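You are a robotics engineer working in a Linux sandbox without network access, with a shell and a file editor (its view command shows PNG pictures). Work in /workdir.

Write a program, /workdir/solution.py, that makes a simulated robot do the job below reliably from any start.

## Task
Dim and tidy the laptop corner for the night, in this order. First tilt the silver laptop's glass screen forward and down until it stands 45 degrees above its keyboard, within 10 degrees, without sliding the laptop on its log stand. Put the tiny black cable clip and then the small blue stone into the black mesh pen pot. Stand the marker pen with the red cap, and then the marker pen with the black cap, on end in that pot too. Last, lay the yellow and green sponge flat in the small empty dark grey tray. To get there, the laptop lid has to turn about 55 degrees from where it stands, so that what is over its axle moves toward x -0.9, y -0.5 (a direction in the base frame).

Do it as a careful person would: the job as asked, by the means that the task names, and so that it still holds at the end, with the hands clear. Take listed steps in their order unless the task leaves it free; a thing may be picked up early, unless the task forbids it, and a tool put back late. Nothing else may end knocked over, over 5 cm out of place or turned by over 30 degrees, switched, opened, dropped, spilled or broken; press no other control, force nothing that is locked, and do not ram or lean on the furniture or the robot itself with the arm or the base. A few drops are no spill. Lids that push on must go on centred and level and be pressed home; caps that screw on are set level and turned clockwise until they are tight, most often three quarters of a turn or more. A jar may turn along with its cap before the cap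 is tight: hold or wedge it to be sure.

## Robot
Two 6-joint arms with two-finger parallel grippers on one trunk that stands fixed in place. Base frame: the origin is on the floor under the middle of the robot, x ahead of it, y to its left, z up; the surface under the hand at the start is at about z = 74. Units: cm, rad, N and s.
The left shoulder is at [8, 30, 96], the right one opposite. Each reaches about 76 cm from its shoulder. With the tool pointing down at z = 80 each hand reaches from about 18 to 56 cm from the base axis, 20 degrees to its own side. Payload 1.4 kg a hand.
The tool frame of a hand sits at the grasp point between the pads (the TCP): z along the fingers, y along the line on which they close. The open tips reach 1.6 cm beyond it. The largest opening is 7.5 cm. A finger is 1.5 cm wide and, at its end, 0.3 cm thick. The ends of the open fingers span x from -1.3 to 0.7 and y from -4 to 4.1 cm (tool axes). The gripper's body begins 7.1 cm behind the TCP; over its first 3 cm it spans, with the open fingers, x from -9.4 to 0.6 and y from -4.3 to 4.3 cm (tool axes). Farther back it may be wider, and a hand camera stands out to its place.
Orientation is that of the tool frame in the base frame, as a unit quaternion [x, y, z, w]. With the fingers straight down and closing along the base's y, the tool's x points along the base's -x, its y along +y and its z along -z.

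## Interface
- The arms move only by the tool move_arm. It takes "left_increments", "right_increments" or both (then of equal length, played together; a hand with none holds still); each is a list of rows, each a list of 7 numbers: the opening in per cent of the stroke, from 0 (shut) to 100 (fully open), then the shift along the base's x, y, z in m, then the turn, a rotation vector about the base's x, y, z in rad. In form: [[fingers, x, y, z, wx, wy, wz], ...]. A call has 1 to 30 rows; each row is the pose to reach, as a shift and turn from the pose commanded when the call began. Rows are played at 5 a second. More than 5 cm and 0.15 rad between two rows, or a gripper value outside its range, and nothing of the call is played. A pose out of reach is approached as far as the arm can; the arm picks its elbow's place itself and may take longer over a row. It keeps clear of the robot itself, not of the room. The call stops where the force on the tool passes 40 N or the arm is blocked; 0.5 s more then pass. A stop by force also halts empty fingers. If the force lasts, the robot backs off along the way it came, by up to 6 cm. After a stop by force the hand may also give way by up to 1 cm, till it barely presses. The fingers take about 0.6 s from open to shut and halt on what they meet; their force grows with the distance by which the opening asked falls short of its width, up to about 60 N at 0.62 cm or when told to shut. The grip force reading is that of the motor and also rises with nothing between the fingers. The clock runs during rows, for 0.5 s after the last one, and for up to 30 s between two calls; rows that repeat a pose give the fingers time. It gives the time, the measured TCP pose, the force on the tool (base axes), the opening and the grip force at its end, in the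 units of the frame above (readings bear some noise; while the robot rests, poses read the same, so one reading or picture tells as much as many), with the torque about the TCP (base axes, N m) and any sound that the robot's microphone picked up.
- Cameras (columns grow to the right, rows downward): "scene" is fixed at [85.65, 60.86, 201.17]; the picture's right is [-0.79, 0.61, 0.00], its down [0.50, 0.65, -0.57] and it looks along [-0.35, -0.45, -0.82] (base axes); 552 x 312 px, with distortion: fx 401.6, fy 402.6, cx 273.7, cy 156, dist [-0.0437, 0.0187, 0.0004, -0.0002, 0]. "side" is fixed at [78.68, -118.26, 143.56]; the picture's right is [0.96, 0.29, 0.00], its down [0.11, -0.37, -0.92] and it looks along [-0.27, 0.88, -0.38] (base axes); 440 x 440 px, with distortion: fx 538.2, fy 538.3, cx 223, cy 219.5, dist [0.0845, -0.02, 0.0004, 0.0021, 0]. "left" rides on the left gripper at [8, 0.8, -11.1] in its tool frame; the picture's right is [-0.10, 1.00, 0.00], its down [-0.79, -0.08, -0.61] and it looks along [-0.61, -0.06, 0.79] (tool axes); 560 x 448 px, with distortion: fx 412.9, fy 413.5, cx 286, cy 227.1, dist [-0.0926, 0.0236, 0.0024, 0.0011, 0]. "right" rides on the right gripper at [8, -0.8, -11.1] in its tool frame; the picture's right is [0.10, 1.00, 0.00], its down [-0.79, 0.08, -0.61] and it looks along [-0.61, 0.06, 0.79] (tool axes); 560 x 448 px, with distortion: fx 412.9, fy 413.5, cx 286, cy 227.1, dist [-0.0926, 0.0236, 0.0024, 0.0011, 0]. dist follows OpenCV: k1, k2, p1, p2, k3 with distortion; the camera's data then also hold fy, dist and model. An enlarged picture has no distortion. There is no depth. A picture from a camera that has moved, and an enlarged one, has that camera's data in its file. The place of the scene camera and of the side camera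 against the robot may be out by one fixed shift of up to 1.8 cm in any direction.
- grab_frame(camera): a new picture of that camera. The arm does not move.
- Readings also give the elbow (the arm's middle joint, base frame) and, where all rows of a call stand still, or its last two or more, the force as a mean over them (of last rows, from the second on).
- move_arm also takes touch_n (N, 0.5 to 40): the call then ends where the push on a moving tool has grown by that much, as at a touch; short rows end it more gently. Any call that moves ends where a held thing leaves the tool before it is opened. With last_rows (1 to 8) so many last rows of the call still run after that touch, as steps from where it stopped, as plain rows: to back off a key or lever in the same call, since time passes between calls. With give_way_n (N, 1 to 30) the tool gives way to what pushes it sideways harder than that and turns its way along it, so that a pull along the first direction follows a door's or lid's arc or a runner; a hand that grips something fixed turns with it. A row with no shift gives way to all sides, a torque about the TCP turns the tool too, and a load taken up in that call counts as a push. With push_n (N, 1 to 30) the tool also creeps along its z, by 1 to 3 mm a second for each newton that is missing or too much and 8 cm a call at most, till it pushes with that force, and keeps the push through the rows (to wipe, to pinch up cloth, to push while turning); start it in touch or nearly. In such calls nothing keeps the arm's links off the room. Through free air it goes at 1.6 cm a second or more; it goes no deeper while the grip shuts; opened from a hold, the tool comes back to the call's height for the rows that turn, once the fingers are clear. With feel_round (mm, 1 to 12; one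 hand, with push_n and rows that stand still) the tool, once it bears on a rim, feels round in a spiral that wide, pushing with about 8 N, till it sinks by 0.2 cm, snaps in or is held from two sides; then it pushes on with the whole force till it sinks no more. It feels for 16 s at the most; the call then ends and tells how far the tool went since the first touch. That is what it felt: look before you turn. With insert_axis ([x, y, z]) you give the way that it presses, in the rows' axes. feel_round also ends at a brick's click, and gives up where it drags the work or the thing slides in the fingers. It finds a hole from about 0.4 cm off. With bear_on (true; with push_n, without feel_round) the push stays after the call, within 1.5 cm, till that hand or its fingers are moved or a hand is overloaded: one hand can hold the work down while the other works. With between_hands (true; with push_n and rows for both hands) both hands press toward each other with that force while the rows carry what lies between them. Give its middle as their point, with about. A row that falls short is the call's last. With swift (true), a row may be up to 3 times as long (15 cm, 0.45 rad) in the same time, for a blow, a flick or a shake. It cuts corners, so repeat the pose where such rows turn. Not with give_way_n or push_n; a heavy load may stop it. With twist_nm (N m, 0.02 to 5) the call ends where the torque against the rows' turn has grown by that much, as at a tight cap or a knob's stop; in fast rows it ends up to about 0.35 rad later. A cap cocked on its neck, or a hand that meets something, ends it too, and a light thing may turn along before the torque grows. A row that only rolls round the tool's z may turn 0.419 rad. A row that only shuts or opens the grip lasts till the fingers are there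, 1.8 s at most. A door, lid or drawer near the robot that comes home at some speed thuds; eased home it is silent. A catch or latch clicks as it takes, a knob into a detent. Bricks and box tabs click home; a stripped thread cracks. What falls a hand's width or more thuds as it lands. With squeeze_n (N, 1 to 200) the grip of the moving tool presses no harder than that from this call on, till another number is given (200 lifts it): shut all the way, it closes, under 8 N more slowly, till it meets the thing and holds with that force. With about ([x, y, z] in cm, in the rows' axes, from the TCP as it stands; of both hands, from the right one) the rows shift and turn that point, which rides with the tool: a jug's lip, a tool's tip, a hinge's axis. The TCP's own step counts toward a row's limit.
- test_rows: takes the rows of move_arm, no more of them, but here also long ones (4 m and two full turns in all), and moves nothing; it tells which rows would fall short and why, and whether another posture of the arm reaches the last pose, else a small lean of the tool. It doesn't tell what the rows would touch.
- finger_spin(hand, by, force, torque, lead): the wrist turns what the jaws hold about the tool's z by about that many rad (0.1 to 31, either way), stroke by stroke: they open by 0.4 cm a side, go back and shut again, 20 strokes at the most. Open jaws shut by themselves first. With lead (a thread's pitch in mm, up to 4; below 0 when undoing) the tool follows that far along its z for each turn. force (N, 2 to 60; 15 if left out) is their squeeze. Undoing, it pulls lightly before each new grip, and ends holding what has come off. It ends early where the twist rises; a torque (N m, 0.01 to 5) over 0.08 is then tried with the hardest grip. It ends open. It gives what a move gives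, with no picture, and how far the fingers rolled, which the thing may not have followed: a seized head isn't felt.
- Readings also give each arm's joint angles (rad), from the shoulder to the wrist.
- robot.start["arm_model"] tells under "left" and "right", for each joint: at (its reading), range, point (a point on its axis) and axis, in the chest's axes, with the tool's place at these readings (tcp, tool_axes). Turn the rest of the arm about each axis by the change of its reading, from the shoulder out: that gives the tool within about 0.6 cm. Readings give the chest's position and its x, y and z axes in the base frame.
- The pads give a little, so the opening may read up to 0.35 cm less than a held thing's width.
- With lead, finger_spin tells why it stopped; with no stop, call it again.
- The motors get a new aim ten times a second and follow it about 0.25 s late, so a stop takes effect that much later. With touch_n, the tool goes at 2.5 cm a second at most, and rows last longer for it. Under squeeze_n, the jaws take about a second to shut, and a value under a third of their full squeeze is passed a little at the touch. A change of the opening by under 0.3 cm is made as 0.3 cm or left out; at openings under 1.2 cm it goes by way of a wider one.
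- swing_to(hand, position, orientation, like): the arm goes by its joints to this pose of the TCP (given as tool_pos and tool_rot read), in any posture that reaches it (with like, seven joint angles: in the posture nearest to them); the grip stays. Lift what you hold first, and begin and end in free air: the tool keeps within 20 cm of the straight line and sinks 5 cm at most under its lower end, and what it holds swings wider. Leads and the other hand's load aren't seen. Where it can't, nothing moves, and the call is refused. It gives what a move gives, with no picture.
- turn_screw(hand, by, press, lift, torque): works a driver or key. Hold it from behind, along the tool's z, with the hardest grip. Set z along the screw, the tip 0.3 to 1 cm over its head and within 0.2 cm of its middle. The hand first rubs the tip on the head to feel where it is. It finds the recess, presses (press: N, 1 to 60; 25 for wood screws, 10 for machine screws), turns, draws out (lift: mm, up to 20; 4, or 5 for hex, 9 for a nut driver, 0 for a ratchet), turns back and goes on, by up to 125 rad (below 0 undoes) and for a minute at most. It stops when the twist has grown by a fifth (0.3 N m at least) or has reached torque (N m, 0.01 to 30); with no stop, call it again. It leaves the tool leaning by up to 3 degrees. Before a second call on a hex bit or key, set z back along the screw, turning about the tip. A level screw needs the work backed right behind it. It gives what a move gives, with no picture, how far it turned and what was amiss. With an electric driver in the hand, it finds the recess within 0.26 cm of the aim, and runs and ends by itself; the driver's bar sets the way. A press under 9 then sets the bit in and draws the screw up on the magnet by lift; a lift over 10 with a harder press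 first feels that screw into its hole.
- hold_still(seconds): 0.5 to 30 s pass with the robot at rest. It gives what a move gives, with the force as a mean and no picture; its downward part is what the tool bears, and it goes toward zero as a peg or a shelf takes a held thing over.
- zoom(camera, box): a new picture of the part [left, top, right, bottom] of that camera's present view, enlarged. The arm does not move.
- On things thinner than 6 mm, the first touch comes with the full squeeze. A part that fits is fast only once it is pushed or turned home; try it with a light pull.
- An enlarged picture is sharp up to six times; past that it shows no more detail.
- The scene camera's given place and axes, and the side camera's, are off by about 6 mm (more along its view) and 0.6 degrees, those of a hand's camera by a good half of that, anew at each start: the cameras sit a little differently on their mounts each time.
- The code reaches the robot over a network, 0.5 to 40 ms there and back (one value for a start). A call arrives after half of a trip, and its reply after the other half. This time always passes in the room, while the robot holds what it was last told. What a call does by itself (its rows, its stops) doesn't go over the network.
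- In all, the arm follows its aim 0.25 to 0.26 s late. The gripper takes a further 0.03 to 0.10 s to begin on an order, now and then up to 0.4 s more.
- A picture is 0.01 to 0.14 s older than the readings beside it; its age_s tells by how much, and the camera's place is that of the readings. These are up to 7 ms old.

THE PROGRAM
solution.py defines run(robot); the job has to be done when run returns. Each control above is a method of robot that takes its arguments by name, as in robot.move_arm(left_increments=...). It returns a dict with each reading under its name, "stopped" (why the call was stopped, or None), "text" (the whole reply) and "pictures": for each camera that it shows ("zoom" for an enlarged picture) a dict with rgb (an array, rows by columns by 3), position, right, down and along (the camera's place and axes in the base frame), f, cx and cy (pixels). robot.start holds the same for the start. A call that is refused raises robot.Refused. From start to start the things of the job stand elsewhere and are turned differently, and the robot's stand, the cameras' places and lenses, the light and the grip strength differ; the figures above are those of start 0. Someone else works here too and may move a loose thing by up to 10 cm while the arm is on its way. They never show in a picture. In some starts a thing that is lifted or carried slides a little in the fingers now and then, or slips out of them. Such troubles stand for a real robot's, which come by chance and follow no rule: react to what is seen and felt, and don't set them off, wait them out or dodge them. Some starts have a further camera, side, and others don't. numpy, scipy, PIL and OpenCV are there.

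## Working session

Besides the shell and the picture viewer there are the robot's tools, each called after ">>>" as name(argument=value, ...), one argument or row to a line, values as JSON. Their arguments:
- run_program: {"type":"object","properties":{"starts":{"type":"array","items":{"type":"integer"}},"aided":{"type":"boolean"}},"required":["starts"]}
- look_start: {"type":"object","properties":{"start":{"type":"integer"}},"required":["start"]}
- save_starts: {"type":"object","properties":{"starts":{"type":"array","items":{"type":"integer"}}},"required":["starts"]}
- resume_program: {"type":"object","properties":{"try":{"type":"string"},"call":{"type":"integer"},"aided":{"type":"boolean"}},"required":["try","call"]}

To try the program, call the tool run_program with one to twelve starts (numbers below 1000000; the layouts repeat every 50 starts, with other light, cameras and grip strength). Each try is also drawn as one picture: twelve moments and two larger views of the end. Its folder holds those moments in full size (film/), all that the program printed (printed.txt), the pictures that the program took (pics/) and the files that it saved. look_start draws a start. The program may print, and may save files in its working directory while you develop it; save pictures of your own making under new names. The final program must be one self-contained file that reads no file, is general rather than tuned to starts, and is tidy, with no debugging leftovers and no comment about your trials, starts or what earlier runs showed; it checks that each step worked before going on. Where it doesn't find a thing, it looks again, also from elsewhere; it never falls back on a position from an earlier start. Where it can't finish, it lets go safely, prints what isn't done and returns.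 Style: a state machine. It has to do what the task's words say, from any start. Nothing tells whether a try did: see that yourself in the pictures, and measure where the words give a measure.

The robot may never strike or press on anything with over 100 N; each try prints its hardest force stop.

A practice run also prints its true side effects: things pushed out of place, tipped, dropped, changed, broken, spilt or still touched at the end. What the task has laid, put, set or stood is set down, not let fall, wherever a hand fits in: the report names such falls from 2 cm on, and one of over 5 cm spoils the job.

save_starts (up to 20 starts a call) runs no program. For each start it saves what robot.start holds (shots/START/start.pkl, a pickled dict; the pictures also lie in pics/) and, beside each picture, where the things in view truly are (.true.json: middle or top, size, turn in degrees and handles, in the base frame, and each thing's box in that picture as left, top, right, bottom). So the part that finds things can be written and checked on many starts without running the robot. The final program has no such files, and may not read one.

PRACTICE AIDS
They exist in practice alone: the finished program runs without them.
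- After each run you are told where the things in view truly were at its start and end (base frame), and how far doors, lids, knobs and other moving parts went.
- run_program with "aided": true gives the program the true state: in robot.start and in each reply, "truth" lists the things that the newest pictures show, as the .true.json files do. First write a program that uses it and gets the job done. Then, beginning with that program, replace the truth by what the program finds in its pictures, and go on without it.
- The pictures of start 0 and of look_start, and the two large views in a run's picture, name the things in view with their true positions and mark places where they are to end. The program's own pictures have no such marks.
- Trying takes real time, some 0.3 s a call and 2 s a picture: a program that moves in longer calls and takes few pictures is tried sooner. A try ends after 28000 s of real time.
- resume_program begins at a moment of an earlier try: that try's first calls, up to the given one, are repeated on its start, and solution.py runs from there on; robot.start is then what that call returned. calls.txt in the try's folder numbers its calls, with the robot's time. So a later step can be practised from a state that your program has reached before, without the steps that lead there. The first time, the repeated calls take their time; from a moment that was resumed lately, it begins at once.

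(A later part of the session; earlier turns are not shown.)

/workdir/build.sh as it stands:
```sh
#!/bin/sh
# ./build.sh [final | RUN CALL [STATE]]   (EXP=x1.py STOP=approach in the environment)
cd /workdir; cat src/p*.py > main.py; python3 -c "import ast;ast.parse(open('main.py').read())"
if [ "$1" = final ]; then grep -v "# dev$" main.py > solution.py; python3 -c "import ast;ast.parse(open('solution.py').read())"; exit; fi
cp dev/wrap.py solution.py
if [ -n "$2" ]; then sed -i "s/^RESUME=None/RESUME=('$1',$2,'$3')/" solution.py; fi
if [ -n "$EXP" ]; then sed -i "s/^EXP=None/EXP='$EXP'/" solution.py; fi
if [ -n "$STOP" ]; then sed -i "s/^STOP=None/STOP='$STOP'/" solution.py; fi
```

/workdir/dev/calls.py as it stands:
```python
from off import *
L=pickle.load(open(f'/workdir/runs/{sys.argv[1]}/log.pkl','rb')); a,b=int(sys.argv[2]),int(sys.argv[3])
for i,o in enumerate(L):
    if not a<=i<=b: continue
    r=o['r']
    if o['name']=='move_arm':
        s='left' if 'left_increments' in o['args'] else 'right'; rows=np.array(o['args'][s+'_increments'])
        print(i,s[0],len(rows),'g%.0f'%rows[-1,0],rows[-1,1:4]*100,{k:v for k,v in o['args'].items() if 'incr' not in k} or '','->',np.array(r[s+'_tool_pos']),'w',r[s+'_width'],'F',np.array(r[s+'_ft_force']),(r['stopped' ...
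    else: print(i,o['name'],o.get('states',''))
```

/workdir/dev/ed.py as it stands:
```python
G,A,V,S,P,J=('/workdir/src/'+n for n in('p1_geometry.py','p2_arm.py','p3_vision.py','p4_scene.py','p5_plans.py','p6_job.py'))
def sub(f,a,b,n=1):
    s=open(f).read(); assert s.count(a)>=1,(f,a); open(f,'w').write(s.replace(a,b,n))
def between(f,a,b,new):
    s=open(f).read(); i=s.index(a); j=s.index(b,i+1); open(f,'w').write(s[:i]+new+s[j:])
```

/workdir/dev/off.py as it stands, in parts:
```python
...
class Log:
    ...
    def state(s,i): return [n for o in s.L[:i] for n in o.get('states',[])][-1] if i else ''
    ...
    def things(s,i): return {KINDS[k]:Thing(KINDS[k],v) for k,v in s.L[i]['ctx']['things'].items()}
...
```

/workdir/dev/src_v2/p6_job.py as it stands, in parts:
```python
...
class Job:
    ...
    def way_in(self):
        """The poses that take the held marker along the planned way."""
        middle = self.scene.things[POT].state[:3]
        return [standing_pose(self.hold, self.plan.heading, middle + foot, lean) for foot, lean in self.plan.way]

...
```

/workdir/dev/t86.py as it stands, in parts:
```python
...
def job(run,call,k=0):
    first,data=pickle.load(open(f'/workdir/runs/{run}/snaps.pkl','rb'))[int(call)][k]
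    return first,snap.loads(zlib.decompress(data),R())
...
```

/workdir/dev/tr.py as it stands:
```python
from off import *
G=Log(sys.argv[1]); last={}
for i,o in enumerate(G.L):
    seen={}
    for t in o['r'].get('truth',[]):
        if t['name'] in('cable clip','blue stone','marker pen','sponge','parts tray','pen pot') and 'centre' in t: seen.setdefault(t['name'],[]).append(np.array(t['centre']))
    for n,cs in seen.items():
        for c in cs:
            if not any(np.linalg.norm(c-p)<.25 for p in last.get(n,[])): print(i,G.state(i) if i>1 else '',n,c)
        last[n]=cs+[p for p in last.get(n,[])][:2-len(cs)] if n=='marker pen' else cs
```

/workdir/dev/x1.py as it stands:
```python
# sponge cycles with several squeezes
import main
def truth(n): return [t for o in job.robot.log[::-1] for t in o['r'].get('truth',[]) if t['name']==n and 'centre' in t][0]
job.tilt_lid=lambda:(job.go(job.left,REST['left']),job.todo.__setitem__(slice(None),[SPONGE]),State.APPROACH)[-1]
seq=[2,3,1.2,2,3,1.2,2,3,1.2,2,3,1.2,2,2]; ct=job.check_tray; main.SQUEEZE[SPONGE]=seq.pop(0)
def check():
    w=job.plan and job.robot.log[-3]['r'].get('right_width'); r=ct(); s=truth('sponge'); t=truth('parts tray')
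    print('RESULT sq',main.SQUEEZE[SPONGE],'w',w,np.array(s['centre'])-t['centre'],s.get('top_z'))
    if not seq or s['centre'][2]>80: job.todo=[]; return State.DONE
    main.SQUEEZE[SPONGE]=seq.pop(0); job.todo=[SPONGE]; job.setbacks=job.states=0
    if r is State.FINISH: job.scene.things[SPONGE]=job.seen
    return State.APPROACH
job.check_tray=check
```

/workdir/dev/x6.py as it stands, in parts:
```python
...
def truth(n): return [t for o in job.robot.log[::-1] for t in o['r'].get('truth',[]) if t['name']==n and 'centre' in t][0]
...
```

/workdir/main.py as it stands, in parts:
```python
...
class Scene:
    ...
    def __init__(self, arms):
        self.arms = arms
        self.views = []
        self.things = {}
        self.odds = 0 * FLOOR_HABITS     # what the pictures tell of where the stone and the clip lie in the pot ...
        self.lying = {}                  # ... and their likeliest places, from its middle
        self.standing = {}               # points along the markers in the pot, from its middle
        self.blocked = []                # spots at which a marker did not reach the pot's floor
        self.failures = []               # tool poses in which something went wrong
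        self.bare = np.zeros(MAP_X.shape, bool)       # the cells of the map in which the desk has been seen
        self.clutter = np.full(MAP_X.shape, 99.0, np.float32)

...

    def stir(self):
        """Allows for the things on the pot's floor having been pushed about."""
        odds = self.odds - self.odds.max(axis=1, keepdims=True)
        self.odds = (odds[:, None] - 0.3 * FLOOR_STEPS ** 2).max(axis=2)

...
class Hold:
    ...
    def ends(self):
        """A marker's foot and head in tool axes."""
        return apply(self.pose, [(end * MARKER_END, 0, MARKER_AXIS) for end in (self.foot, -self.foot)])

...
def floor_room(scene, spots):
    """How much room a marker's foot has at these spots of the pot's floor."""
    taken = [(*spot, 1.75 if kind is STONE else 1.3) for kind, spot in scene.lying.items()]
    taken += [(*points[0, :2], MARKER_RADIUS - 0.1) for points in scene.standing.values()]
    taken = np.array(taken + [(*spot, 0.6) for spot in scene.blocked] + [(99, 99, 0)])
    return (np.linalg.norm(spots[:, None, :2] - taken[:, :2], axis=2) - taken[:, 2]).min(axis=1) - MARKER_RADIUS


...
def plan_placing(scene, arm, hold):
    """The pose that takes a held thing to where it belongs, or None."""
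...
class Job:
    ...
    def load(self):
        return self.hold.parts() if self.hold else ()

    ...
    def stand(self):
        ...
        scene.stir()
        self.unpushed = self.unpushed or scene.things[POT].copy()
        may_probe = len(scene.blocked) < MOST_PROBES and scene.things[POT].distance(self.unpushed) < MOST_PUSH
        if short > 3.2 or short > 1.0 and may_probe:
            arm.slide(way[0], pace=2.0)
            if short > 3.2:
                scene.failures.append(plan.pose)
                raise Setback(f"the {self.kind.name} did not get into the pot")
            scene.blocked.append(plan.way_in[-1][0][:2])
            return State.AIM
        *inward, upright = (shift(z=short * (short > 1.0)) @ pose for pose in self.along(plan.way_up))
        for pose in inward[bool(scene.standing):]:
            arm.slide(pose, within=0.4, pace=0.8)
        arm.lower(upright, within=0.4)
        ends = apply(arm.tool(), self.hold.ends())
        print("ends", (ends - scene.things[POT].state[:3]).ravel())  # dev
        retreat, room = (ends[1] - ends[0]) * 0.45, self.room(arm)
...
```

```bash
cd /workdir && cat src/p1_geometry.py src/p2_arm.py
```

```text
"""Dim and tidy the laptop corner for the night.

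The left hand tilts the laptop's lid. The right hand then puts the clip and the stone into the
pen pot, stands the two markers in it, while the left hand's camera watches from the side, and
lays the sponge in the tray.

Things are found by fitting their outlines in the pictures of the hand cameras. All pictures are
adjusted together with the errors of the arms' joints, so the arms calibrate themselves as they
look. A state machine (class Job) runs the steps and checks each before it goes on.

Lengths are in cm, angles in rad; a pose is a 4 x 4 matrix in the base frame.
"""
from contextlib import suppress
from dataclasses import dataclass, replace
from enum import Enum, auto
from functools import lru_cache
from itertools import chain, islice, product

import cv2
import numpy as np
from scipy import fft
from scipy.optimize import least_squares
from scipy.spatial.transform import Rotation

DEG = np.pi / 180
UP = np.array([0.0, 0.0, 1.0])
DESK = 74.0


# --------------------------------------------------------------------------------- geometry

def turn(x=0.0, y=0.0, z=0.0):
    """The pose that turns by this rotation vector."""
    pose = np.eye(4)
    pose[:3, :3] = cv2.Rodrigues(np.array([x, y, z], float))[0]
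    return pose


def shift(x=0.0, y=0.0, z=0.0):
    """The pose that shifts by this vector."""
    pose = np.eye(4)
    pose[:3, 3] = x, y, z
    return pose


def apply(pose, points):
    return np.asarray(points, float) @ pose[:3, :3].T + pose[:3, 3]


def invert(pose):
    back = np.eye(4)
    back[:3, :3] = pose[:3, :3].T
    back[:3, 3] = -pose[:3, 3] @ pose[:3, :3]
    return back


def placed(pose, point, at=(0, 0, 0)):
    """The pose with the same orientation whose local point `at` lies on `point`."""
    return shift(*(point - apply(pose, at))) @ pose


def difference(start, end):
    """The shift and the rotation vector, in base axes, that lead from one pose to another."""
    rotation = Rotation.from_matrix(end[:3, :3] @ start[:3, :3].T)
    return np.r_[end[:3, 3] - start[:3, 3], rotation.as_rotvec()]


def moved(pose, step):
    """The pose after such a shift and rotation vector."""
    return placed(turn(*step[3:]) @ pose, pose[:3, 3] + step[:3])


def wrapped(angle, period=2 * np.pi):
    return (angle + period / 2) % period - period / 2


def toward(heading):
    return np.array([np.cos(heading), np.sin(heading), 0.0])


def derivative(pose_of, values):
    """How a pose shifts and turns with each of the values that it depends on (6 x n)."""
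    pose, step = pose_of(values), 1e-3
    columns = [difference(pose, pose_of(values + step * unit)) for unit in np.eye(len(values))]
    return np.array(columns).T / step


def pointing(heading, tilt=0.0, roll=0.0):
    """Fingers down, then tilted toward a heading, then rolled about their own direction."""
    return turn(z=heading) @ turn(y=np.pi - tilt) @ turn(z=roll)


def slab(length, width, radius, bottom, top, x=0.0, steps=4):
    """The corner points of a box with rounded upright edges."""
    ring = [(x + sx * (length / 2 - radius) + radius * np.cos(angle),
             sy * (width / 2 - radius) + radius * np.sin(angle))
            for quarter, (sx, sy) in enumerate(((1, 1), (-1, 1), (-1, -1), (1, -1)))
            for angle in (quarter + np.linspace(0, 1, steps)) * np.pi / 2]
    return np.array([(*point, z) for z in (bottom, top) for point in ring])


def disc(radius, bottom, top):
    return slab(2 * radius, 2 * radius, radius, bottom, top, steps=8)


def ring(radius, count, height=0.0):
    """Evenly spread points on a level circle."""
    angles = np.linspace(0, 2 * np.pi, count, endpoint=False)
    return np.c_[radius * np.cos(angles), radius * np.sin(angles), np.full(count, height)]


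def rod(start, end, radius, height):
    """Points round both ends of a cylinder that lies along x."""
    angles = np.linspace(0, 2 * np.pi, 16, endpoint=False)
    return np.array([(x, radius * np.cos(a), height + radius * np.sin(a))
                     for x in (start, end) for a in angles])


# ------------------------------------------------------------------------------------- arms

UPPER_ARM, FOREARM, WRIST, ELBOW_BEND = 26.4, 25.22, 7.39, 0.2402
WRIST_TO_TCP = np.array([4.36, 0.0, 16.65])
JOINT_LOW = np.array([-2.5, -1.45, 0.36, -1.49, -1.49, -2.03])
JOINT_HIGH = np.array([2.5, 2.0, 2.95, 1.49, 1.49, 2.03])
STRETCHED = 0.62                     # with the elbow straighter than this, the hand strays by centimetres
STROKE = 7.5
TOUCH = 18.0                         # N; the joints' friction alone reads nearly as much
TIP = 1.6
# Sections through a finger in tool axes: z, x of its hollow edge, thickness. Its straight edge
# lies at FINGER_EDGE.
FINGER = ((TIP, -0.75, 0.3), (0.5, -1.7, 0.6), (-1.5, -3.4, 1.0), (-3.5, -5.5, 1.6),
          (-4.6, -7.2, 2.0), (-5.4, -9.7, 2.4), (-7.1, -9.7, 2.5))
FINGER_EDGE = 0.7

# How far an arm may be expected to differ from its readings.
JOINT_OFFSET = np.array([0.6, 0.6, 0.6, 2.5, 2.5, 2.5]) * DEG
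JOINT_SAG = np.array([0.0, 0.005, 0.008, 0.03, 0.03, 0.0]) * DEG      # per cm of the hand's lever
JOINT_PLAY = 0.15 * DEG
BASE_SHIFT, MOUNT_TURN, MOUNT_SHIFT = 0.5, 0.4 * DEG, 0.4
ARM_ERRORS = 21
JOINT_LAG = np.array([0.2, 0.6, 0.38, 0.32, 0.28, 0.25]) * DEG         # how far friction holds a joint back


@lru_cache(maxsize=None)
def hand_spheres(width, sign):
    """Spheres (x, y, z, radius) in tool axes that fill the fingers, the gripper's body and its camera."""
    heights, edges, thicknesses = np.array(FINGER[::-1]).T
    spheres = []
    for z in (1.35, 0.6, -0.3, -1.3, -2.5, -3.8, -5.0, -6.3):
        edge, radius = np.interp(z, heights, edges), np.interp(z, heights, thicknesses) / 2
        across = np.linspace(edge + radius, FINGER_EDGE - radius, int((FINGER_EDGE - edge) / 1.8) + 2)
        spheres += [(x, side * (width / 2 + radius), z, radius) for x in across for side in (-1, 1)]
    spheres += [(x, y, -8.6, 1.7) for x in (-8, -5.6, -3.2, -0.8) for y in (-3, 0, 3)]
    spheres += [(-WRIST_TO_TCP[0], 0, z, 3.6) for z in (-12, -15)]
    spheres += [(x, -0.8 * sign, -12.6, 1.2) for x in (0, 2.5, 5)] + [(8.3, -0.8 * sign, -12.9, 2.1)]
    return np.array(spheres)


class Setback(Exception):
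    """A step did not go as planned; the state machine decides what to do about it."""


class Cornered(Setback):
    """No clear way leads to a pose."""


class Obstructed(Setback):
    """A move was stopped by a force."""


class Arm:
    """One arm: its kinematics, corrected by the errors found so far, and its moves."""

    def __init__(self, robot, side):
        self.robot, self.side = robot, side
        self.sign = 1 if side == "right" else -1
        self.base = np.array([6.0, -30.0 * self.sign, 96.0])
        self.errors = np.zeros(ARM_ERRORS)
        self.opening = STROKE
        self.lag = np.zeros(6)
        self.read(robot.start)
        self.home = self.joints
        self.home_place = self.nominal(self.home)[:3, 3]
        picture = robot.start["pictures"][side]
        camera = shift(*picture["position"])
        axes = np.array([picture["right"], picture["down"], picture["along"]]).T
        camera[:3, :3] = Rotation.from_matrix(axes).as_matrix()
        self.mount = invert(self.nominal(self.home)) @ camera
        self.lens = np.array([[picture["f"], 0, picture["cx"]],
                              [0, picture.get("fy", picture["f"]), picture["cy"]], [0, 0, 1]])
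        self.picture_size = picture["rgb"].shape[:2]
        self.mount_leeway = MOUNT_SHIFT
        self.base_shift = np.zeros(3)
        self.desk_colour = np.array([140.0, 138.0, 128.0])

    def read(self, reply):
        angles = reply[self.side + "_joint angles"]
        self.joints = np.array([self.sign * angles[0], angles[1], angles[3], angles[4],
                                self.sign * (angles[5] - np.pi / 2), self.sign * angles[6]])
        self.width = reply[self.side + "_width"]
        self.time = reply["time"]

    def links(self, joints):
        """The frames of the six joints by the drawing, from the shoulder out."""
        pan = shift(*self.base) @ turn(z=joints[0])
        shoulder = pan @ shift(x=2.0) @ turn(y=joints[1])
        elbow = shoulder @ shift(z=UPPER_ARM) @ turn(y=joints[2] - ELBOW_BEND)
        pitch = elbow @ shift(z=FOREARM) @ turn(y=joints[3] + ELBOW_BEND)
        yaw = pitch @ shift(z=WRIST) @ turn(x=joints[4])
        return pan, shoulder, elbow, pitch, yaw, yaw @ turn(z=joints[5])

    def nominal(self, joints):
        """The tool's pose by the drawing, as the robot reads it."""
        return self.links(joints)[-1] @ shift(*WRIST_TO_TCP)

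    def slack(self, joints, errors):
        """By how much the joints truly differ from their readings."""
        links = self.links(joints)
        hand = apply(links[-1], (0, 0, 8))
        levers = np.zeros(6)
        for index, axis in ((1, 1), (2, 1), (3, 1), (4, 0)):
            (ax, ay), (dx, dy) = links[index][:2, axis], hand[:2] - links[index][:2, 3]
            levers[index] = ay * dx - ax * dy
        return JOINT_OFFSET * errors[:6] + JOINT_SAG * levers * errors[6:12]

    def drift(self, errors):
        """The shift of the whole arm; its readings are about right in the home pose."""
        home = self.nominal(self.home + self.slack(self.home, errors))[:3, 3]
        return self.home_place - home + BASE_SHIFT * errors[12:15]

    def calibrate(self, errors):
        self.errors, self.base_shift = errors, self.drift(errors)

    def tool(self, joints=None, play=0.0, errors=None):
        """The tool's true pose at these readings (the present ones if none are given)."""
        joints = self.joints if joints is None else joints
        drift = self.base_shift if errors is None else self.drift(errors)
        slack = self.slack(joints, self.errors if errors is None else errors)
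        return shift(*drift) @ self.nominal(joints + slack + JOINT_PLAY * play)

    def camera_mount(self, errors=None):
        """The camera's true pose in tool axes."""
        errors = self.errors if errors is None else errors
        return shift(*self.mount_leeway * errors[18:21]) @ turn(*MOUNT_TURN * errors[15:18]) @ self.mount

    def solve(self, pose, give=0.0):
        """The readings at which the tool truly has this pose, or None if it is out of reach. A joint
        may stop short of it by the angle `give`."""
        wrist = apply(pose, -WRIST_TO_TCP) - self.base - self.base_shift
        pan = np.arctan2(wrist[1], wrist[0])
        axes = turn(z=-pan) @ pose
        pitch = np.arctan2(axes[0, 2], axes[2, 2]) % (2 * np.pi)
        out = np.hypot(wrist[0], wrist[1]) - 2.0 - WRIST * np.sin(pitch)
        high = wrist[2] - WRIST * np.cos(pitch)
        cosine = (out ** 2 + high ** 2 - UPPER_ARM ** 2 - FOREARM ** 2) / (2 * UPPER_ARM * FOREARM)
        if abs(cosine) > 1:
            return None
        bend = np.arccos(cosine)
        lift = np.arctan2(out, high) - np.arctan2(FOREARM * np.sin(bend), UPPER_ARM + FOREARM * cosine)
        joints = np.array([pan, lift, bend + ELBOW_BEND, pitch - lift - bend - ELBOW_BEND,
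                           -np.arcsin(np.clip(axes[1, 2], -1, 1)), np.arctan2(axes[1, 0], axes[1, 1])])
        if np.any(joints < JOINT_LOW - 0.15) or np.any(joints > JOINT_HIGH + 0.15):
            return None
        joints = joints - self.slack(joints, self.errors)
        reached = np.clip(joints, JOINT_LOW, JOINT_HIGH)
        return reached if np.abs(reached - joints).max() <= give else None

    def skin(self, joints, width):
        """Spheres (x, y, z, radius) that fill the hand, from the fingertips back, and the forearm."""
        links = self.links(joints + self.slack(joints, self.errors))
        hand = hand_spheres(round(width, 1), self.sign)
        tool = links[-1] @ shift(*WRIST_TO_TCP)
        elbow, wrist = links[2][:3, 3], links[3][:3, 3]
        forearm = [links[4][:3, 3], *np.linspace(wrist, elbow, 6)]
        return np.r_[np.c_[apply(tool, hand[:, :3]) + self.base_shift, hand[:, 3]],
                     np.c_[forearm + self.base_shift, np.full(len(forearm), 4.0)]]

    def straight(self, start, end):
        """The joint path of a straight move between two poses, or None if it is out of reach."""
        step = difference(start, end)
        count = int(max(np.linalg.norm(step[:3]) / 2.5, np.linalg.norm(step[3:]) / 0.1)) + 1
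        path = [self.solve(moved(start, step * k / count), give=0.06) for k in range(1, count + 1)]
        return None if any(joints is None for joints in path) else path

    def subdivide(self, start, path, pace):
        """The joint path in steps that move the tool by no more than `pace` each."""
        steps = []
        for end in path:
            probes = [self.nominal(start + t * (end - start)) for t in np.linspace(0, 1, 5)]
            moves = np.array([difference(a, b) for a, b in zip(probes, probes[1:])]) * 4
            count = int(max(np.linalg.norm(moves[:, :3], axis=1).max() / pace,
                            np.linalg.norm(moves[:, 3:], axis=1).max() / 0.1, np.abs(end - start).max() / 0.12)) + 1
            steps += [start + (end - start) * k / count for k in range(1, count + 1)]
            start = end
        return steps

    def play(self, poses, **options):
        """One call of move_arm through these poses of the drawing."""
        here = self.nominal(self.joints)
        rows = [[100 * self.opening / STROKE, *difference(here, pose) * [.01, .01, .01, 1, 1, 1]]
                for pose in poses]
        reply = self.robot.move_arm(**{self.side + "_increments": np.array(rows).tolist()}, **options)
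        self.read(reply)
        if reply["stopped"]:
            raise (Obstructed if "force" in reply["stopped"] else Setback)(reply["stopped"])

    def follow(self, path, pace=3.0, **options):
        """Moves along a joint path, each joint led by as much as it lags. It eases into the end and waits
        there till the arm has come to rest."""
        while path:
            steps = self.subdivide(self.joints, path, pace)
            steps, path = [self.joints] + steps[:26], steps[26:]
            lags = [self.lag]
            for step in np.diff(steps, axis=0):
                lags.append(np.clip(lags[-1] + 6 * step, -JOINT_LAG, JOINT_LAG))
            aims = np.array(steps) + [lags[1], *lags[1:]] - self.lag
            self.lag = lags[-1]
            eased = (*aims[:-1], 0.3 * aims[-2] + 0.7 * aims[-1], *[aims[-1]] * 3)
            self.play([self.nominal(aim) for aim in eased], **options)
            if min(joints[2] for joints in steps) < STRETCHED + 0.05:
                self.read(self.robot.hold_still(seconds=1.5))

    def slide(self, pose, within=None, pace=2.5, **options):
        """Moves the tool straight to a pose and, if asked, corrects it till it is within so many cm."""
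        for _ in range(4 if within else 1):
            path = self.straight(self.tool(), pose)
            if path is None:
                raise Setback("a pose is out of reach")
            self.follow(path, pace, **options)
            if within and np.linalg.norm(self.tool()[:3, 3] - pose[:3, 3]) < within:
                return

    def lower(self, pose, within=0.3, pace=1.2):
        """Slides gently to a pose and tells by how much it fell short. Where something is in the way,
        it takes back the strain that the soft joints have built up."""
        strain, short = np.zeros(6), 1.7
        for _ in range(4):
            try:
                self.slide(pose, pace=pace, touch_n=TOUCH)
                strain += difference(self.tool(), pose)
            except Obstructed:
                strain[:] = 0
            before, short = short, np.linalg.norm(self.tool()[:3, 3] - pose[:3, 3])
            if short < within or short > max(0.6, before - 0.2):
                break
        if short > max(within, 0.6):
            self.slide(moved(self.tool(), -0.7 * strain))
        return short

    def descend(self, poses, within=0.2):
        """Lowers through these poses, each of which corrects the error at the one before, and tells by how
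        much it fell short of the last."""
        if all(self.lower(pose, within=0.9, pace=1.6) < 0.9 for pose in poses[:-1]):
            return self.lower(poses[-1], within)
        return max(1.0, np.linalg.norm(self.tool()[:3, 3] - poses[-1][:3, 3]))

    def grip(self, opening, **options):
        self.opening = float(np.clip(opening, 0, STROKE))
        self.play([self.nominal(self.joints)] * 4, **options)
```

```bash
cd /workdir && sed -n '/Done: put the blue/,/Done: stand the marker with the black/p' runs/056_start304/trace.txt | cut -c1-230; cd dev; python3 tr.py 056_start304 2>&1 | grep -v sponge | awk '$1>85' | cut -c1-120 | head -120
```

```text
[62 t160] recover [62 t160] search [66 t169] approach [70 t178] grasp [76 t191] aim [78 t197] put_in [86 t214] check_pot lying [0.75 1.  ] [-1.75  0.25] [1.97 1.99] Done: put the blue stone into the pot.
[90 t222] approach [94 t233] grasp [101 t247] aim lying [0.75 1.  ] [-2.25 -0.25] [1.98 1.57] [105 t254] offer align 0.8 [ 0.75 -1.39 -1.2 ]
pot 0.79 [0.   0.32 0.  ] held 0.74 [ 0.63  0.04  0.02 -0.   -0.01]
[109 t263] stand short 1.71 spot [ 1.98 -1.98  0.4 ] lean [ 0.79 -0.79  9.4 ] score 5.7
[118 t293] aim lying [0.75 1.  ] [-1.75  0.25] [2.15 1.52] [122 t302] offer pot 0.81 [-0.32  0.16  0.  ] held 0.78 [-0.3   0.07  0.07  0.01 -0.16]
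[125 t314] stand short 2.52 spot [ 2.7  -0.72  0.4 ] lean [ 1.08 -0.29  9.4 ] score 4.4
[134 t334] aim lying [0.5 1. ] [0.25 1.25] [2.34 1.75] [138 t343] offer pot 0.76 [-0.75 -0.37  0.  ] held 0.77 [ 0.21 -0.1   0.09  0.02 -0.13]
[140 t350] stand short 0.07 spot [-0.72 -2.7   0.4 ] lean [-0.29 -1.08  9.4 ] score 6.3
ends [-0.23 -0.93  0.55 -0.74 -2.47 13.89]
[155 t377] check_pot lying [0.5 1.5] [-2.    1.25] [1.81 1.48] standing red 0.69 [-1.2  -1.5   0.8  -1.2  -1.5  13.44]
Done: stand the marker with the red cap in the pot.
[159 t395] approach [163 t409] grasp [168 t420] aim lying [0.5 1.5] [-2.5   0.75] [1.53 1.45] standing red 0.85 [-1.31 -1.5   0.8  -1.58 -1.5  13.44]
[172 t431] offer align 0.77 [ 0.48 -1.6  -1.2 ]
pot 0.71 [0. 0. 0.] held 0.78 [ 0.01 -0.43  0.33 -0.01 -0.02]
[175 t439] stand short 2.28 spot [ 2.42 -1.4   0.4 ] lean [ 0.41 -0.24  9.4 ] score 2.5
[185 t469] aim lying [0.5  1.75] [-2.5  0.5] [1.56 1.43] standing red 0.8 [-1.3  -1.5   0.8  -1.3  -1.5  13.44]
[189 t478] offer pot 0.77 [ 0.15 -0.42  0.  ] held 0.75 [ 0.64 -0.11 -0.6   0.02 -0.04]
[191 t487] stand short 2.39 spot [2.8 0.  0.4] lean [1.12 0.   9.4 ] score 0.4
ends [ 1.18  0.11  3.08  2.71  0.08 16.43]
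[207 t516] check_pot lying [0.25 1.75] [-2.25  0.75] [3.05 1.86] standing red 0.82 [-1.49 -1.7   0.8  -1.22 -1.7  13.44]
standing bla 0.68 [ 0.6  -0.08  2.98  3.92 -2.57 14.92]
Done: stand the marker with the black cap in the pot.
101 grasp marker pen [ 35.3 -30.3  80.5]
102 aim marker pen [ 50.8 -21.7  86. ]
104 aim marker pen [41.4 -5.  84.9]
106 offer marker pen [54.6 -8.3 93.4]
110 stand marker pen [54.3 -8.  92.5]
111 stand marker pen [54.3 -8.  91.4]
112 stand marker pen [54.3 -7.8 89.6]
113 stand marker pen [55.1 -8.8 87.3]
114 stand marker pen [56.1 -9.2 84.8]
115 stand marker pen [56.3 -9.1 83.4]
116 stand cable clip [53.6 -8.7 75.2]
116 stand pen pot [56.  -8.7 78.9]
116 stand blue stone [56.9 -7.5 75.6]
116 stand marker pen [56.7 -9.  83.3]
118 stand marker pen [54.  -8.2 92.6]
119 aim marker pen [ 50.2 -21.2  86.3]
121 aim marker pen [40.9 -4.5 84.7]
123 offer marker pen [ 53.7 -15.8  93.5]
124 offer marker pen [56.3 -7.5 94. ]
126 stand marker pen [55.2 -7.9 92.1]
127 stand marker pen [55.  -7.8 90.9]
128 stand marker pen [55.3 -7.9 89. ]
129 stand marker pen [56.5 -8.2 86.7]
130 stand marker pen [57.3 -8.3 84.1]
131 stand cable clip [54.  -8.6 75.2]
131 stand pen pot [56.5 -8.5 78.9]
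131 stand blue stone [57.4 -7.4 75.6]
131 stand marker pen [57.8 -8.1 83.5]
134 stand marker pen [55.  -8.1 92.2]
135 aim marker pen [ 51.1 -21.   85.2]
137 aim marker pen [41.9 -4.5 83.9]
139 offer marker pen [57.3 -7.1 93.3]
141 stand marker pen [55.6 -7.8 92.1]
142 stand marker pen [55.8 -7.9 91. ]
143 stand marker pen [55.8 -7.7 89.1]
144 stand marker pen [55.4 -9.2 86.9]
145 stand marker pen [55.4 -9.7 84.4]
146 stand marker pen [55.5 -9.9 82.4]
147 stand pen pot [56.4 -9.  78.9]
147 stand marker pen [ 55.4 -10.   81.1]
148 stand cable clip [54.2 -7.5 75.2]
148 stand pen pot [56.8 -8.3 78.9]
148 stand blue stone [57.8 -7.1 75.6]
149 stand cable clip [54.2 -7.2 75.2]
149 stand marker pen [55.4 -9.7 81.2]
150 stand marker pen [ 55.5 -10.4  81.5]
152 stand marker pen [55.5 -9.8 81.2]
153 stand marker pen [55.7 -9.6 81.1]
168 grasp marker pen [ 47.5 -15.4  80.4]
169 aim marker pen [ 52.7 -20.8  86.5]
171 aim marker pen [37.9 -4.5 87.4]
173 offer marker pen [57.5 -8.6 95.9]
176 stand marker pen [57.5 -8.5 94.6]
177 stand marker pen [57.6 -8.7 92.9]
178 stand marker pen [57.7 -8.6 91.2]
179 stand marker pen [57.6 -8.7 89.2]
180 stand marker pen [58.3 -9.  86.7]
181 stand marker pen [58.7 -9.1 84.4]
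182 stand blue stone [57.9 -7.  75.6]
182 stand marker pen [59.  -9.  83.2]
183 stand cable clip [55.  -7.3 75.2]
183 stand pen pot [57.7 -8.3 78.9]
183 stand blue stone [58.6 -6.9 75.6]
183 stand marker pen [56.4 -9.5 81.2]
183 stand marker pen [59.7 -8.6 83.4]
185 stand marker pen [56.  -9.4 81.2]
185 stand marker pen [57.2 -9.4 93.5]
186 aim marker pen [56.6 -9.6 81.1]
186 aim marker pen [ 51.8 -20.8  85.7]
188 aim marker pen [ 44.6 -11.8  86.5]
190 offer marker pen [58.7 -7.9 95.7]
192 stand marker pen [58.1 -8.4 94.5]
193 stand marker pen [57.9 -8.4 92.6]
194 stand marker pen [58.2 -8.4 91. ]
195 stand marker pen [58.3 -8.4 89.2]
196 stand marker pen [59.5 -8.5 86.8]
197 stand marker pen [59.9 -8.3 84.2]
198 stand cable clip [55.8 -7.2 75.2]
198 stand pen pot [58.4 -8.1 78.9]
198 stand blue stone [59.2 -6.7 75.6]
198 stand marker pen [57.4 -9.5 81.1]
198 stand marker pen [60.4 -8.2 83.3]
201 stand blue stone [58.2 -6.5 75.6]
201 stand marker pen [57.2 -9.5 81.2]
201 stand marker pen [59.5 -8.6 83.3]
203 stand marker pen [59.6 -8.6 83.6]
205 stand marker pen [60.5 -9.4 82.9]
```

```bash
cd /workdir/dev && cat > t106.py <<'EOF'
from t86 import *
run=sys.argv[1]; G=Log(run)
for t in G.truth(183):
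    if t['name'] in('marker pen','blue stone','pen pot'): print({k:v for k,v in t.items() if k!='box'})
Sn=pickle.load(open(f'/workdir/runs/{run}/snaps.pkl','rb'))
for c,l in Sn.items():
    for k,(n,_) in enumerate(l):
        if n=='stand':
            _,D=job(run,c,k); p=D['plan']; S=D['scene']; tp=[t for t in G.truth(c) if t['name']=='pen pot' and 'centre' in t]
            print(c,'pot est',S.things[POT].state[:3],'true',tp and tp[0]['centre'],'foot',p.way_in[-1][0],'lean',p.way_in[-1][1],'foot end',D['hold'].foot,'ends',D['hold'].ends().ravel())
EOF
python3 t106.py 056_start304; python3 calls.py 056_start304 175 200 | cut -c1-170
```

```text
{'name': 'pen pot', 'centre': [57.7, -8.3, 78.9], 'size': [8.0, 8.0, 9.8], 'yaw': 84.0, 'tilt': 0, 'foot_top_z': [74.0, 83.8]}
{'name': 'blue stone', 'centre': [58.6, -6.9, 75.6], 'size': [3.4, 2.8, 2.4], 'yaw': -43.0, 'tilt': 0, 'foot_top_z': [74.4, 76.8]}
{'name': 'marker pen', 'centre': [56.4, -9.5, 81.2], 'size': [13.5, 2.0, 1.8], 'yaw': -30.0, 'tilt': 91, 'foot_top_z': [74.4, 88.0]}
{'name': 'pen pot', 'top': [57.7, -8.3, 74.4], 'size': [5.5, 5.5], 'yaw': 84.0}
{'name': 'marker pen', 'centre': [59.7, -8.6, 83.4], 'size': [13.5, 2.0, 1.8], 'yaw': 1.0, 'tilt': 96, 'foot_top_z': [76.6, 90.2]}
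109 pot est [55.51 -8.   74.15] true [55.5, -8.8, 78.9] foot [ 1.98 -1.98  0.4 ] lean [-1.43  1.03  9.4 ] foot end 1 ends [12.18  0.    2.71 -1.12 -0.    0.8 ]
125 pot est [56.15 -8.11 73.94] true [56.1, -8.7, 78.9] foot [ 2.7  -0.72  0.4 ] lean [-1.6   0.72  9.4 ] foot end 1 ends [11.46 -0.    4.55 -1.37  0.    0.53]
140 pot est [56.25 -8.48 73.95] true [56.6, -8.5, 78.9] foot [-0.72 -2.7   0.4 ] lean [0.17 1.75 9.4 ] foot end 1 ends [11.08 -0.    6.06 -1.09  0.    0.37]
175 pot est [56.9  -7.98 74.16] true [56.8, -8.3, 78.9] foot [ 2.42 -1.4   0.4 ] lean [-0.61  0.35  9.4 ] foot end 1 ends [11.    0.    4.07 -1.84 -0.    0.1 ]
191 pot est [58.22 -8.19 73.9 ] true [57.7, -8.3, 78.9] foot [2.8 0.  0.4] lean [-0.7  0.   9.4] foot end 1 ends [11.29 -0.    5.28 -1.38  0.    0.79]
175 grab_frame ['stand']
176 r 5 g0 [ 0.3   0.27 -0.85]  -> [57.14 -8.65 98.96] w 1.6 F [-4.7 -1.   0.6]  
177 r 6 g0 [-0.14 -0.18 -2.05] {'touch_n': 18.0} -> [57.19 -8.85 97.27] w 1.6 F [-0.3 -0.8  0.7]  
178 r 6 g0 [-0.14  0.46 -1.72] {'touch_n': 18.0} -> [57.2  -8.53 95.55] w 1.6 F [0.9 0.4 1.5]  
179 r 6 g0 [ 0.13 -0.64 -1.97] {'touch_n': 18.0} -> [57.17 -8.89 93.64] w 1.6 F [0.1 1.5 1.3]  
180 r 6 g0 [ 0.65 -0.06 -2.32] {'touch_n': 18.0} -> [57.81 -9.12 91.08] w 1.6 F [-1.4 -0.7  1.4]  
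181 r 6 g0 [ 0.33 -0.21 -2.46] {'touch_n': 18.0} -> [58.28 -9.21 88.79] w 1.6 F [-0.4 -0.1  1.4]  
182 r 6 g0 [-0.24  0.23 -2.04] {'touch_n': 18.0} -> [58.39 -8.99 87.56] w 1.6 F [ 0.1 -0.1  3.4]  
183 r 6 g0 [-0.06 -0.57 -2.09] {'touch_n': 18.0} -> [58.93 -8.93 87.56] w 1.6 F [-2.9 -1.   6.2]  
184 r 5 g0 [0.94 0.4  3.12]  -> [58.97 -8.92 87.69] w 1.6 F [-0.2  1.5 -0.2]  
185 r 16 g0 [-2.05  0.48 12.32]  -> [56.91 -9.13 98.38] w 1.6 F [ 0.7 -1.  -1.9]  ['aim']
186 r 18 g0 [ -1.9  -10.82 -10.29]  -> [ 55.08 -19.69  89.9 ] w 1.6 F [0.6 0.  2. ]  
187 grab_frame 
188 r 15 g0 [-6.88  5.31  0.99]  -> [ 48.07 -14.38  90.1 ] w 1.6 F [ 1.7  0.2 -1. ]  
189 grab_frame ['offer']
190 r 28 g0 [9.5  6.19 9.6 ]  -> [ 57.69  -8.49 100.51] w 1.6 F [-0.1 -0.3  1.5]  
191 grab_frame ['stand']
192 r 5 g0 [-0.06 -0.76 -0.71]  -> [57.44 -9.01 99.41] w 1.6 F [-2.3 -0.6 -0.3]  
193 r 6 g0 [-0.35  0.23 -2.15] {'touch_n': 18.0} -> [57.15 -8.87 97.48] w 1.6 F [0.  0.6 1.7]  
194 r 6 g0 [ 0.38 -0.42 -1.6 ] {'touch_n': 18.0} -> [57.47 -9.04 95.9 ] w 1.6 F [0.5 1.  1.9]  
195 r 6 g0 [-0.19  0.36 -1.92] {'touch_n': 18.0} -> [57.47 -8.79 94.03] w 1.6 F [0.2 0.3 2.5]  
196 r 6 g0 [ 1.77 -0.24 -1.68] {'touch_n': 18.0} -> [58.75 -9.07 91.72] w 1.6 F [-4.2 -1.1  1.9]  
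197 r 6 g0 [ 0.07  0.01 -3.08] {'touch_n': 18.0} -> [59.12 -8.94 89.1 ] w 1.6 F [0.  1.  1.6]  
198 r 6 g0 [-0.05 -0.04 -2.06] {'touch_n': 18.0} -> [59.42 -8.82 88.12] w 1.6 F [-0.8  0.   2.5]  
199 r 5 g0 [-0.44 -0.1  -1.18] {'touch_n': 18.0} -> [59.44 -8.83 88.05] w 1.6 F [-2.7 -1.4  4.3]  
200 r 5 g0 [0.97 0.37 3.27]  -> [59.44 -8.7  88.21] w 1.6 F [ 0.7 -0.5 -2.7]  
```

```bash
cd /workdir && for r in $(ls runs | grep -E '^(04[4-9]|05[0-6])_'); do f=runs/$r/trace.txt; [ -f $f ] || continue; s=$(grep -oE '\[[0-9]+ t[0-9]+\] stand short [-0-9.]+|Done: stand' $f | sed -E 's/\[([0-9]+) t[0-9]+\] stand short /\1:/; s/Done: stand/|/' | tr '\n' ' '); echo "$r $s"; done | awk '{b=0; for(i=2;i<=NF;i++){split($i,a,":"); if(a[2]>0.6)b=1}; n++; if(b)print} END{print n " runs"}'; cat dev/ev.py | head -40
```

```text
044_start57 98:0.63 | 135:0.09 | 
045_start72 100:0.1 | 150:0.65 | 
048_start105 98:0.14 | 135:1.14 152:0.63 | 
049_start104 99:0.13 | 136:1.21 153:0.13 | 
050_start211 97:1.17 113:0.18 | 147:0.04 | 
054_start229 160:0.09 | 196:1.79 212:0.3 | 
054_start231 190:0.09 | 225:2.59 241:0.24 | 
056_start300 100:0.74 | 140:0.07 | 
056_start304 109:1.71 125:2.52 140:0.07 | 175:2.28 191:2.39 | 
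56 runs
# end state of aided runs
from off import *
def lean(t):
    a=np.linspace(0,1.5,151); lo=np.array([min(t['foot_top_z'][0],74.4)]); z=t['centre'][2]
    if t['foot_top_z'][0]>74.6: return -abs(90-t['tilt'])
    return max(abs(90-t['tilt']),np.degrees(a[12:][np.argmin(abs(74.4+6.72*np.cos(a)+.85*np.sin(a)-z)[12:])]) if z<81.05 else 0)
for d in sys.argv[1:]:
    G=Log(d); last={}; first={}
    for o in G.L:
        seen={}
        for t in o['r'].get('truth',[]):
            if 'centre' in t or t['name']=='laptop lid': seen.setdefault(t['name'],[]).append(t)
        for n,ts in seen.items():
            if n!='marker pen' or len(ts)==2: last[n]=ts; first.setdefault(n,ts)
    P=last['pen pot'][0]; p=np.array(P['centre']); R=turn(z=np.radians(P['yaw']))[:2,:2]
    rel=lambda t:((np.array(t['centre'])-p)[:2]@R).round(1)
    s=f"{d} lid {last['laptop lid'][0]['now']} pot moved {np.linalg.norm(p-first['pen pot'][0]['centre']):.1f}"; s=s.replace('_start','_')
    for n in('cable clip','blue stone'): s+=f" | {n[-5:]} {rel(last[n][0])} z{last[n][0]['centre'][2]}"
    for t in last['marker pen']: s+=f" | pen {rel(t)} z{t['centre'][2]} lean {lean(t):.0f} foot {t.get('foot_top_z',[0])[0]}"
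    s+=f" | sponge {(np.array(last['sponge'][0]['centre'])-last['parts tray'][0]['centre']).round(1)} {last['sponge'][0]['top_z']}"
    print(s.replace('  ',' ').replace('[ ','['))
```

```bash
cd /workdir && cat > /tmp/e.py <<'EOF'
from ed import *
sub(S,'''        self.blocked = []                # spots at which a marker did not reach the pot's floor''','''        self.blocked = []                # places at which a marker did not reach the pot's floor''')
sub(S,'''    def stir(self):''','''    def block(self, spot):
        """Takes note that a marker met something over this spot, most likely on the side of the stone or the clip."""
        nearest = min(self.lying.values(), key=lambda place: np.linalg.norm(place - spot))
        self.blocked.append(0.7 * spot + 0.3 * nearest)

    def stir(self):''')
sub(P,'''[(*spot, 0.6) for spot in scene.blocked]''','''[(*spot, 1.2) for spot in scene.blocked]''')
sub(J,'''scene.blocked.append(plan.way_in[-1][0][:2])''','''scene.block(plan.way_in[-1][0][:2])''')
EOF
PYTHONPATH=dev python3 /tmp/e.py; ./build.sh; cd dev; cat > t107.py <<'EOF'
from t86 import *
for run,c in (('056_start304',109),('056_start304',175),('054_start231',225),('054_start229',196),('050_start211',97),('049_start104',136),('048_start105',135)):
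    Sn=pickle.load(open(f'/workdir/runs/{run}/snaps.pkl','rb')); G=Log(run)
    nxt=min(k for k,l in Sn.items() if k>c and l[0][0]=='offer'); _,D=job(run,nxt,0); S=D['scene']
    old=S.blocked.pop(); S.block(old); p=plan_placing(S,D['right'],D['hold'])
    st=min(k for k,l in Sn.items() if k>=nxt and l[-1][0]=='stand'); was=job(run,st,len(Sn[st])-1)[1]['plan']
    T={}
    for o in G.L[:st+8]:
        for t in o['r'].get('truth',[]):
            if 'centre' in t: T[t['name']]=np.array(t['centre'][:2])
    print(run,c,'blocked',old,'lying',*S.lying.values(),'true',T['blue stone']-T['pen pot'],T['cable clip']-T['pen pot'],'standing',[x[0,:2] for x in S.standing.values()],'\n    was',was.way_in[-1][0][:2],round(was.score,1),'now',p.way_in[-1][0][:2],round(p.score,1))
EOF
python3 t107.py
```

```text
056_start304 109 blocked [ 1.98 -1.98] lying [0.75 1.  ] [-1.75  0.25] true [1.  1.1] [-2.5 -0.1] standing [] 
    was [ 2.7  -0.72] 4.4 now [-0.72 -2.7 ] 4.1
056_start304 175 blocked [ 2.42 -1.4 ] lying [0.5  1.75] [-2.5  0.5] true [0.8 1.4] [-2.6  0.9] standing [array([-1.3, -1.5])] 
    was [2.8 0. ] 0.4 now [-1.4   2.42] -2.6
054_start231 225 blocked [2.8 0. ] lying [0.   1.75] [-1.75 -1.75] true [0.6 2.1] [-1.9 -1.8] standing [array([ 0.48, -0.32])] 
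    was [-2.7   0.72] -4.8 now [-2.7   0.72] -4.8
054_start229 196 blocked [-0.72 -2.7 ] lying [ 1.25 -1.25] [-1.5  -1.25] true [ 1.7 -1. ] [-1.1 -1.3] standing [array([-0.51,  1.06])] 
    was [-2.7   0.72] 0.7 now [-2.7   0.72] 0.7
050_start211 97 blocked [ 1.4  -2.42] lying [1.   0.75] [-1.5   0.25] true [0.  0.6] [2.5 0.7] standing [] 
    was [-1.4  -2.42] 2.2 now [-1.4  -2.42] 2.4
049_start104 136 blocked [-2.7  -0.72] lying [ 0.25 -1.75] [-1.  2.] true [ 0.7 -1.7] [-1.3  1.7] standing [array([1.18, 1.  ])] 
    was [-2.7   0.72] 0.4 now [-2.7   0.72] 0.0
048_start105 135 blocked [-0.72 -2.7 ] lying [-1.    1.25] [-1.5 -1.5] true [-1.   1.3] [-1.1 -1.6] standing [array([2.28, 0.5 ])] 
    was [ 1.4  -2.42] 3.0 now [ 1.98 -1.98] 1.9
```

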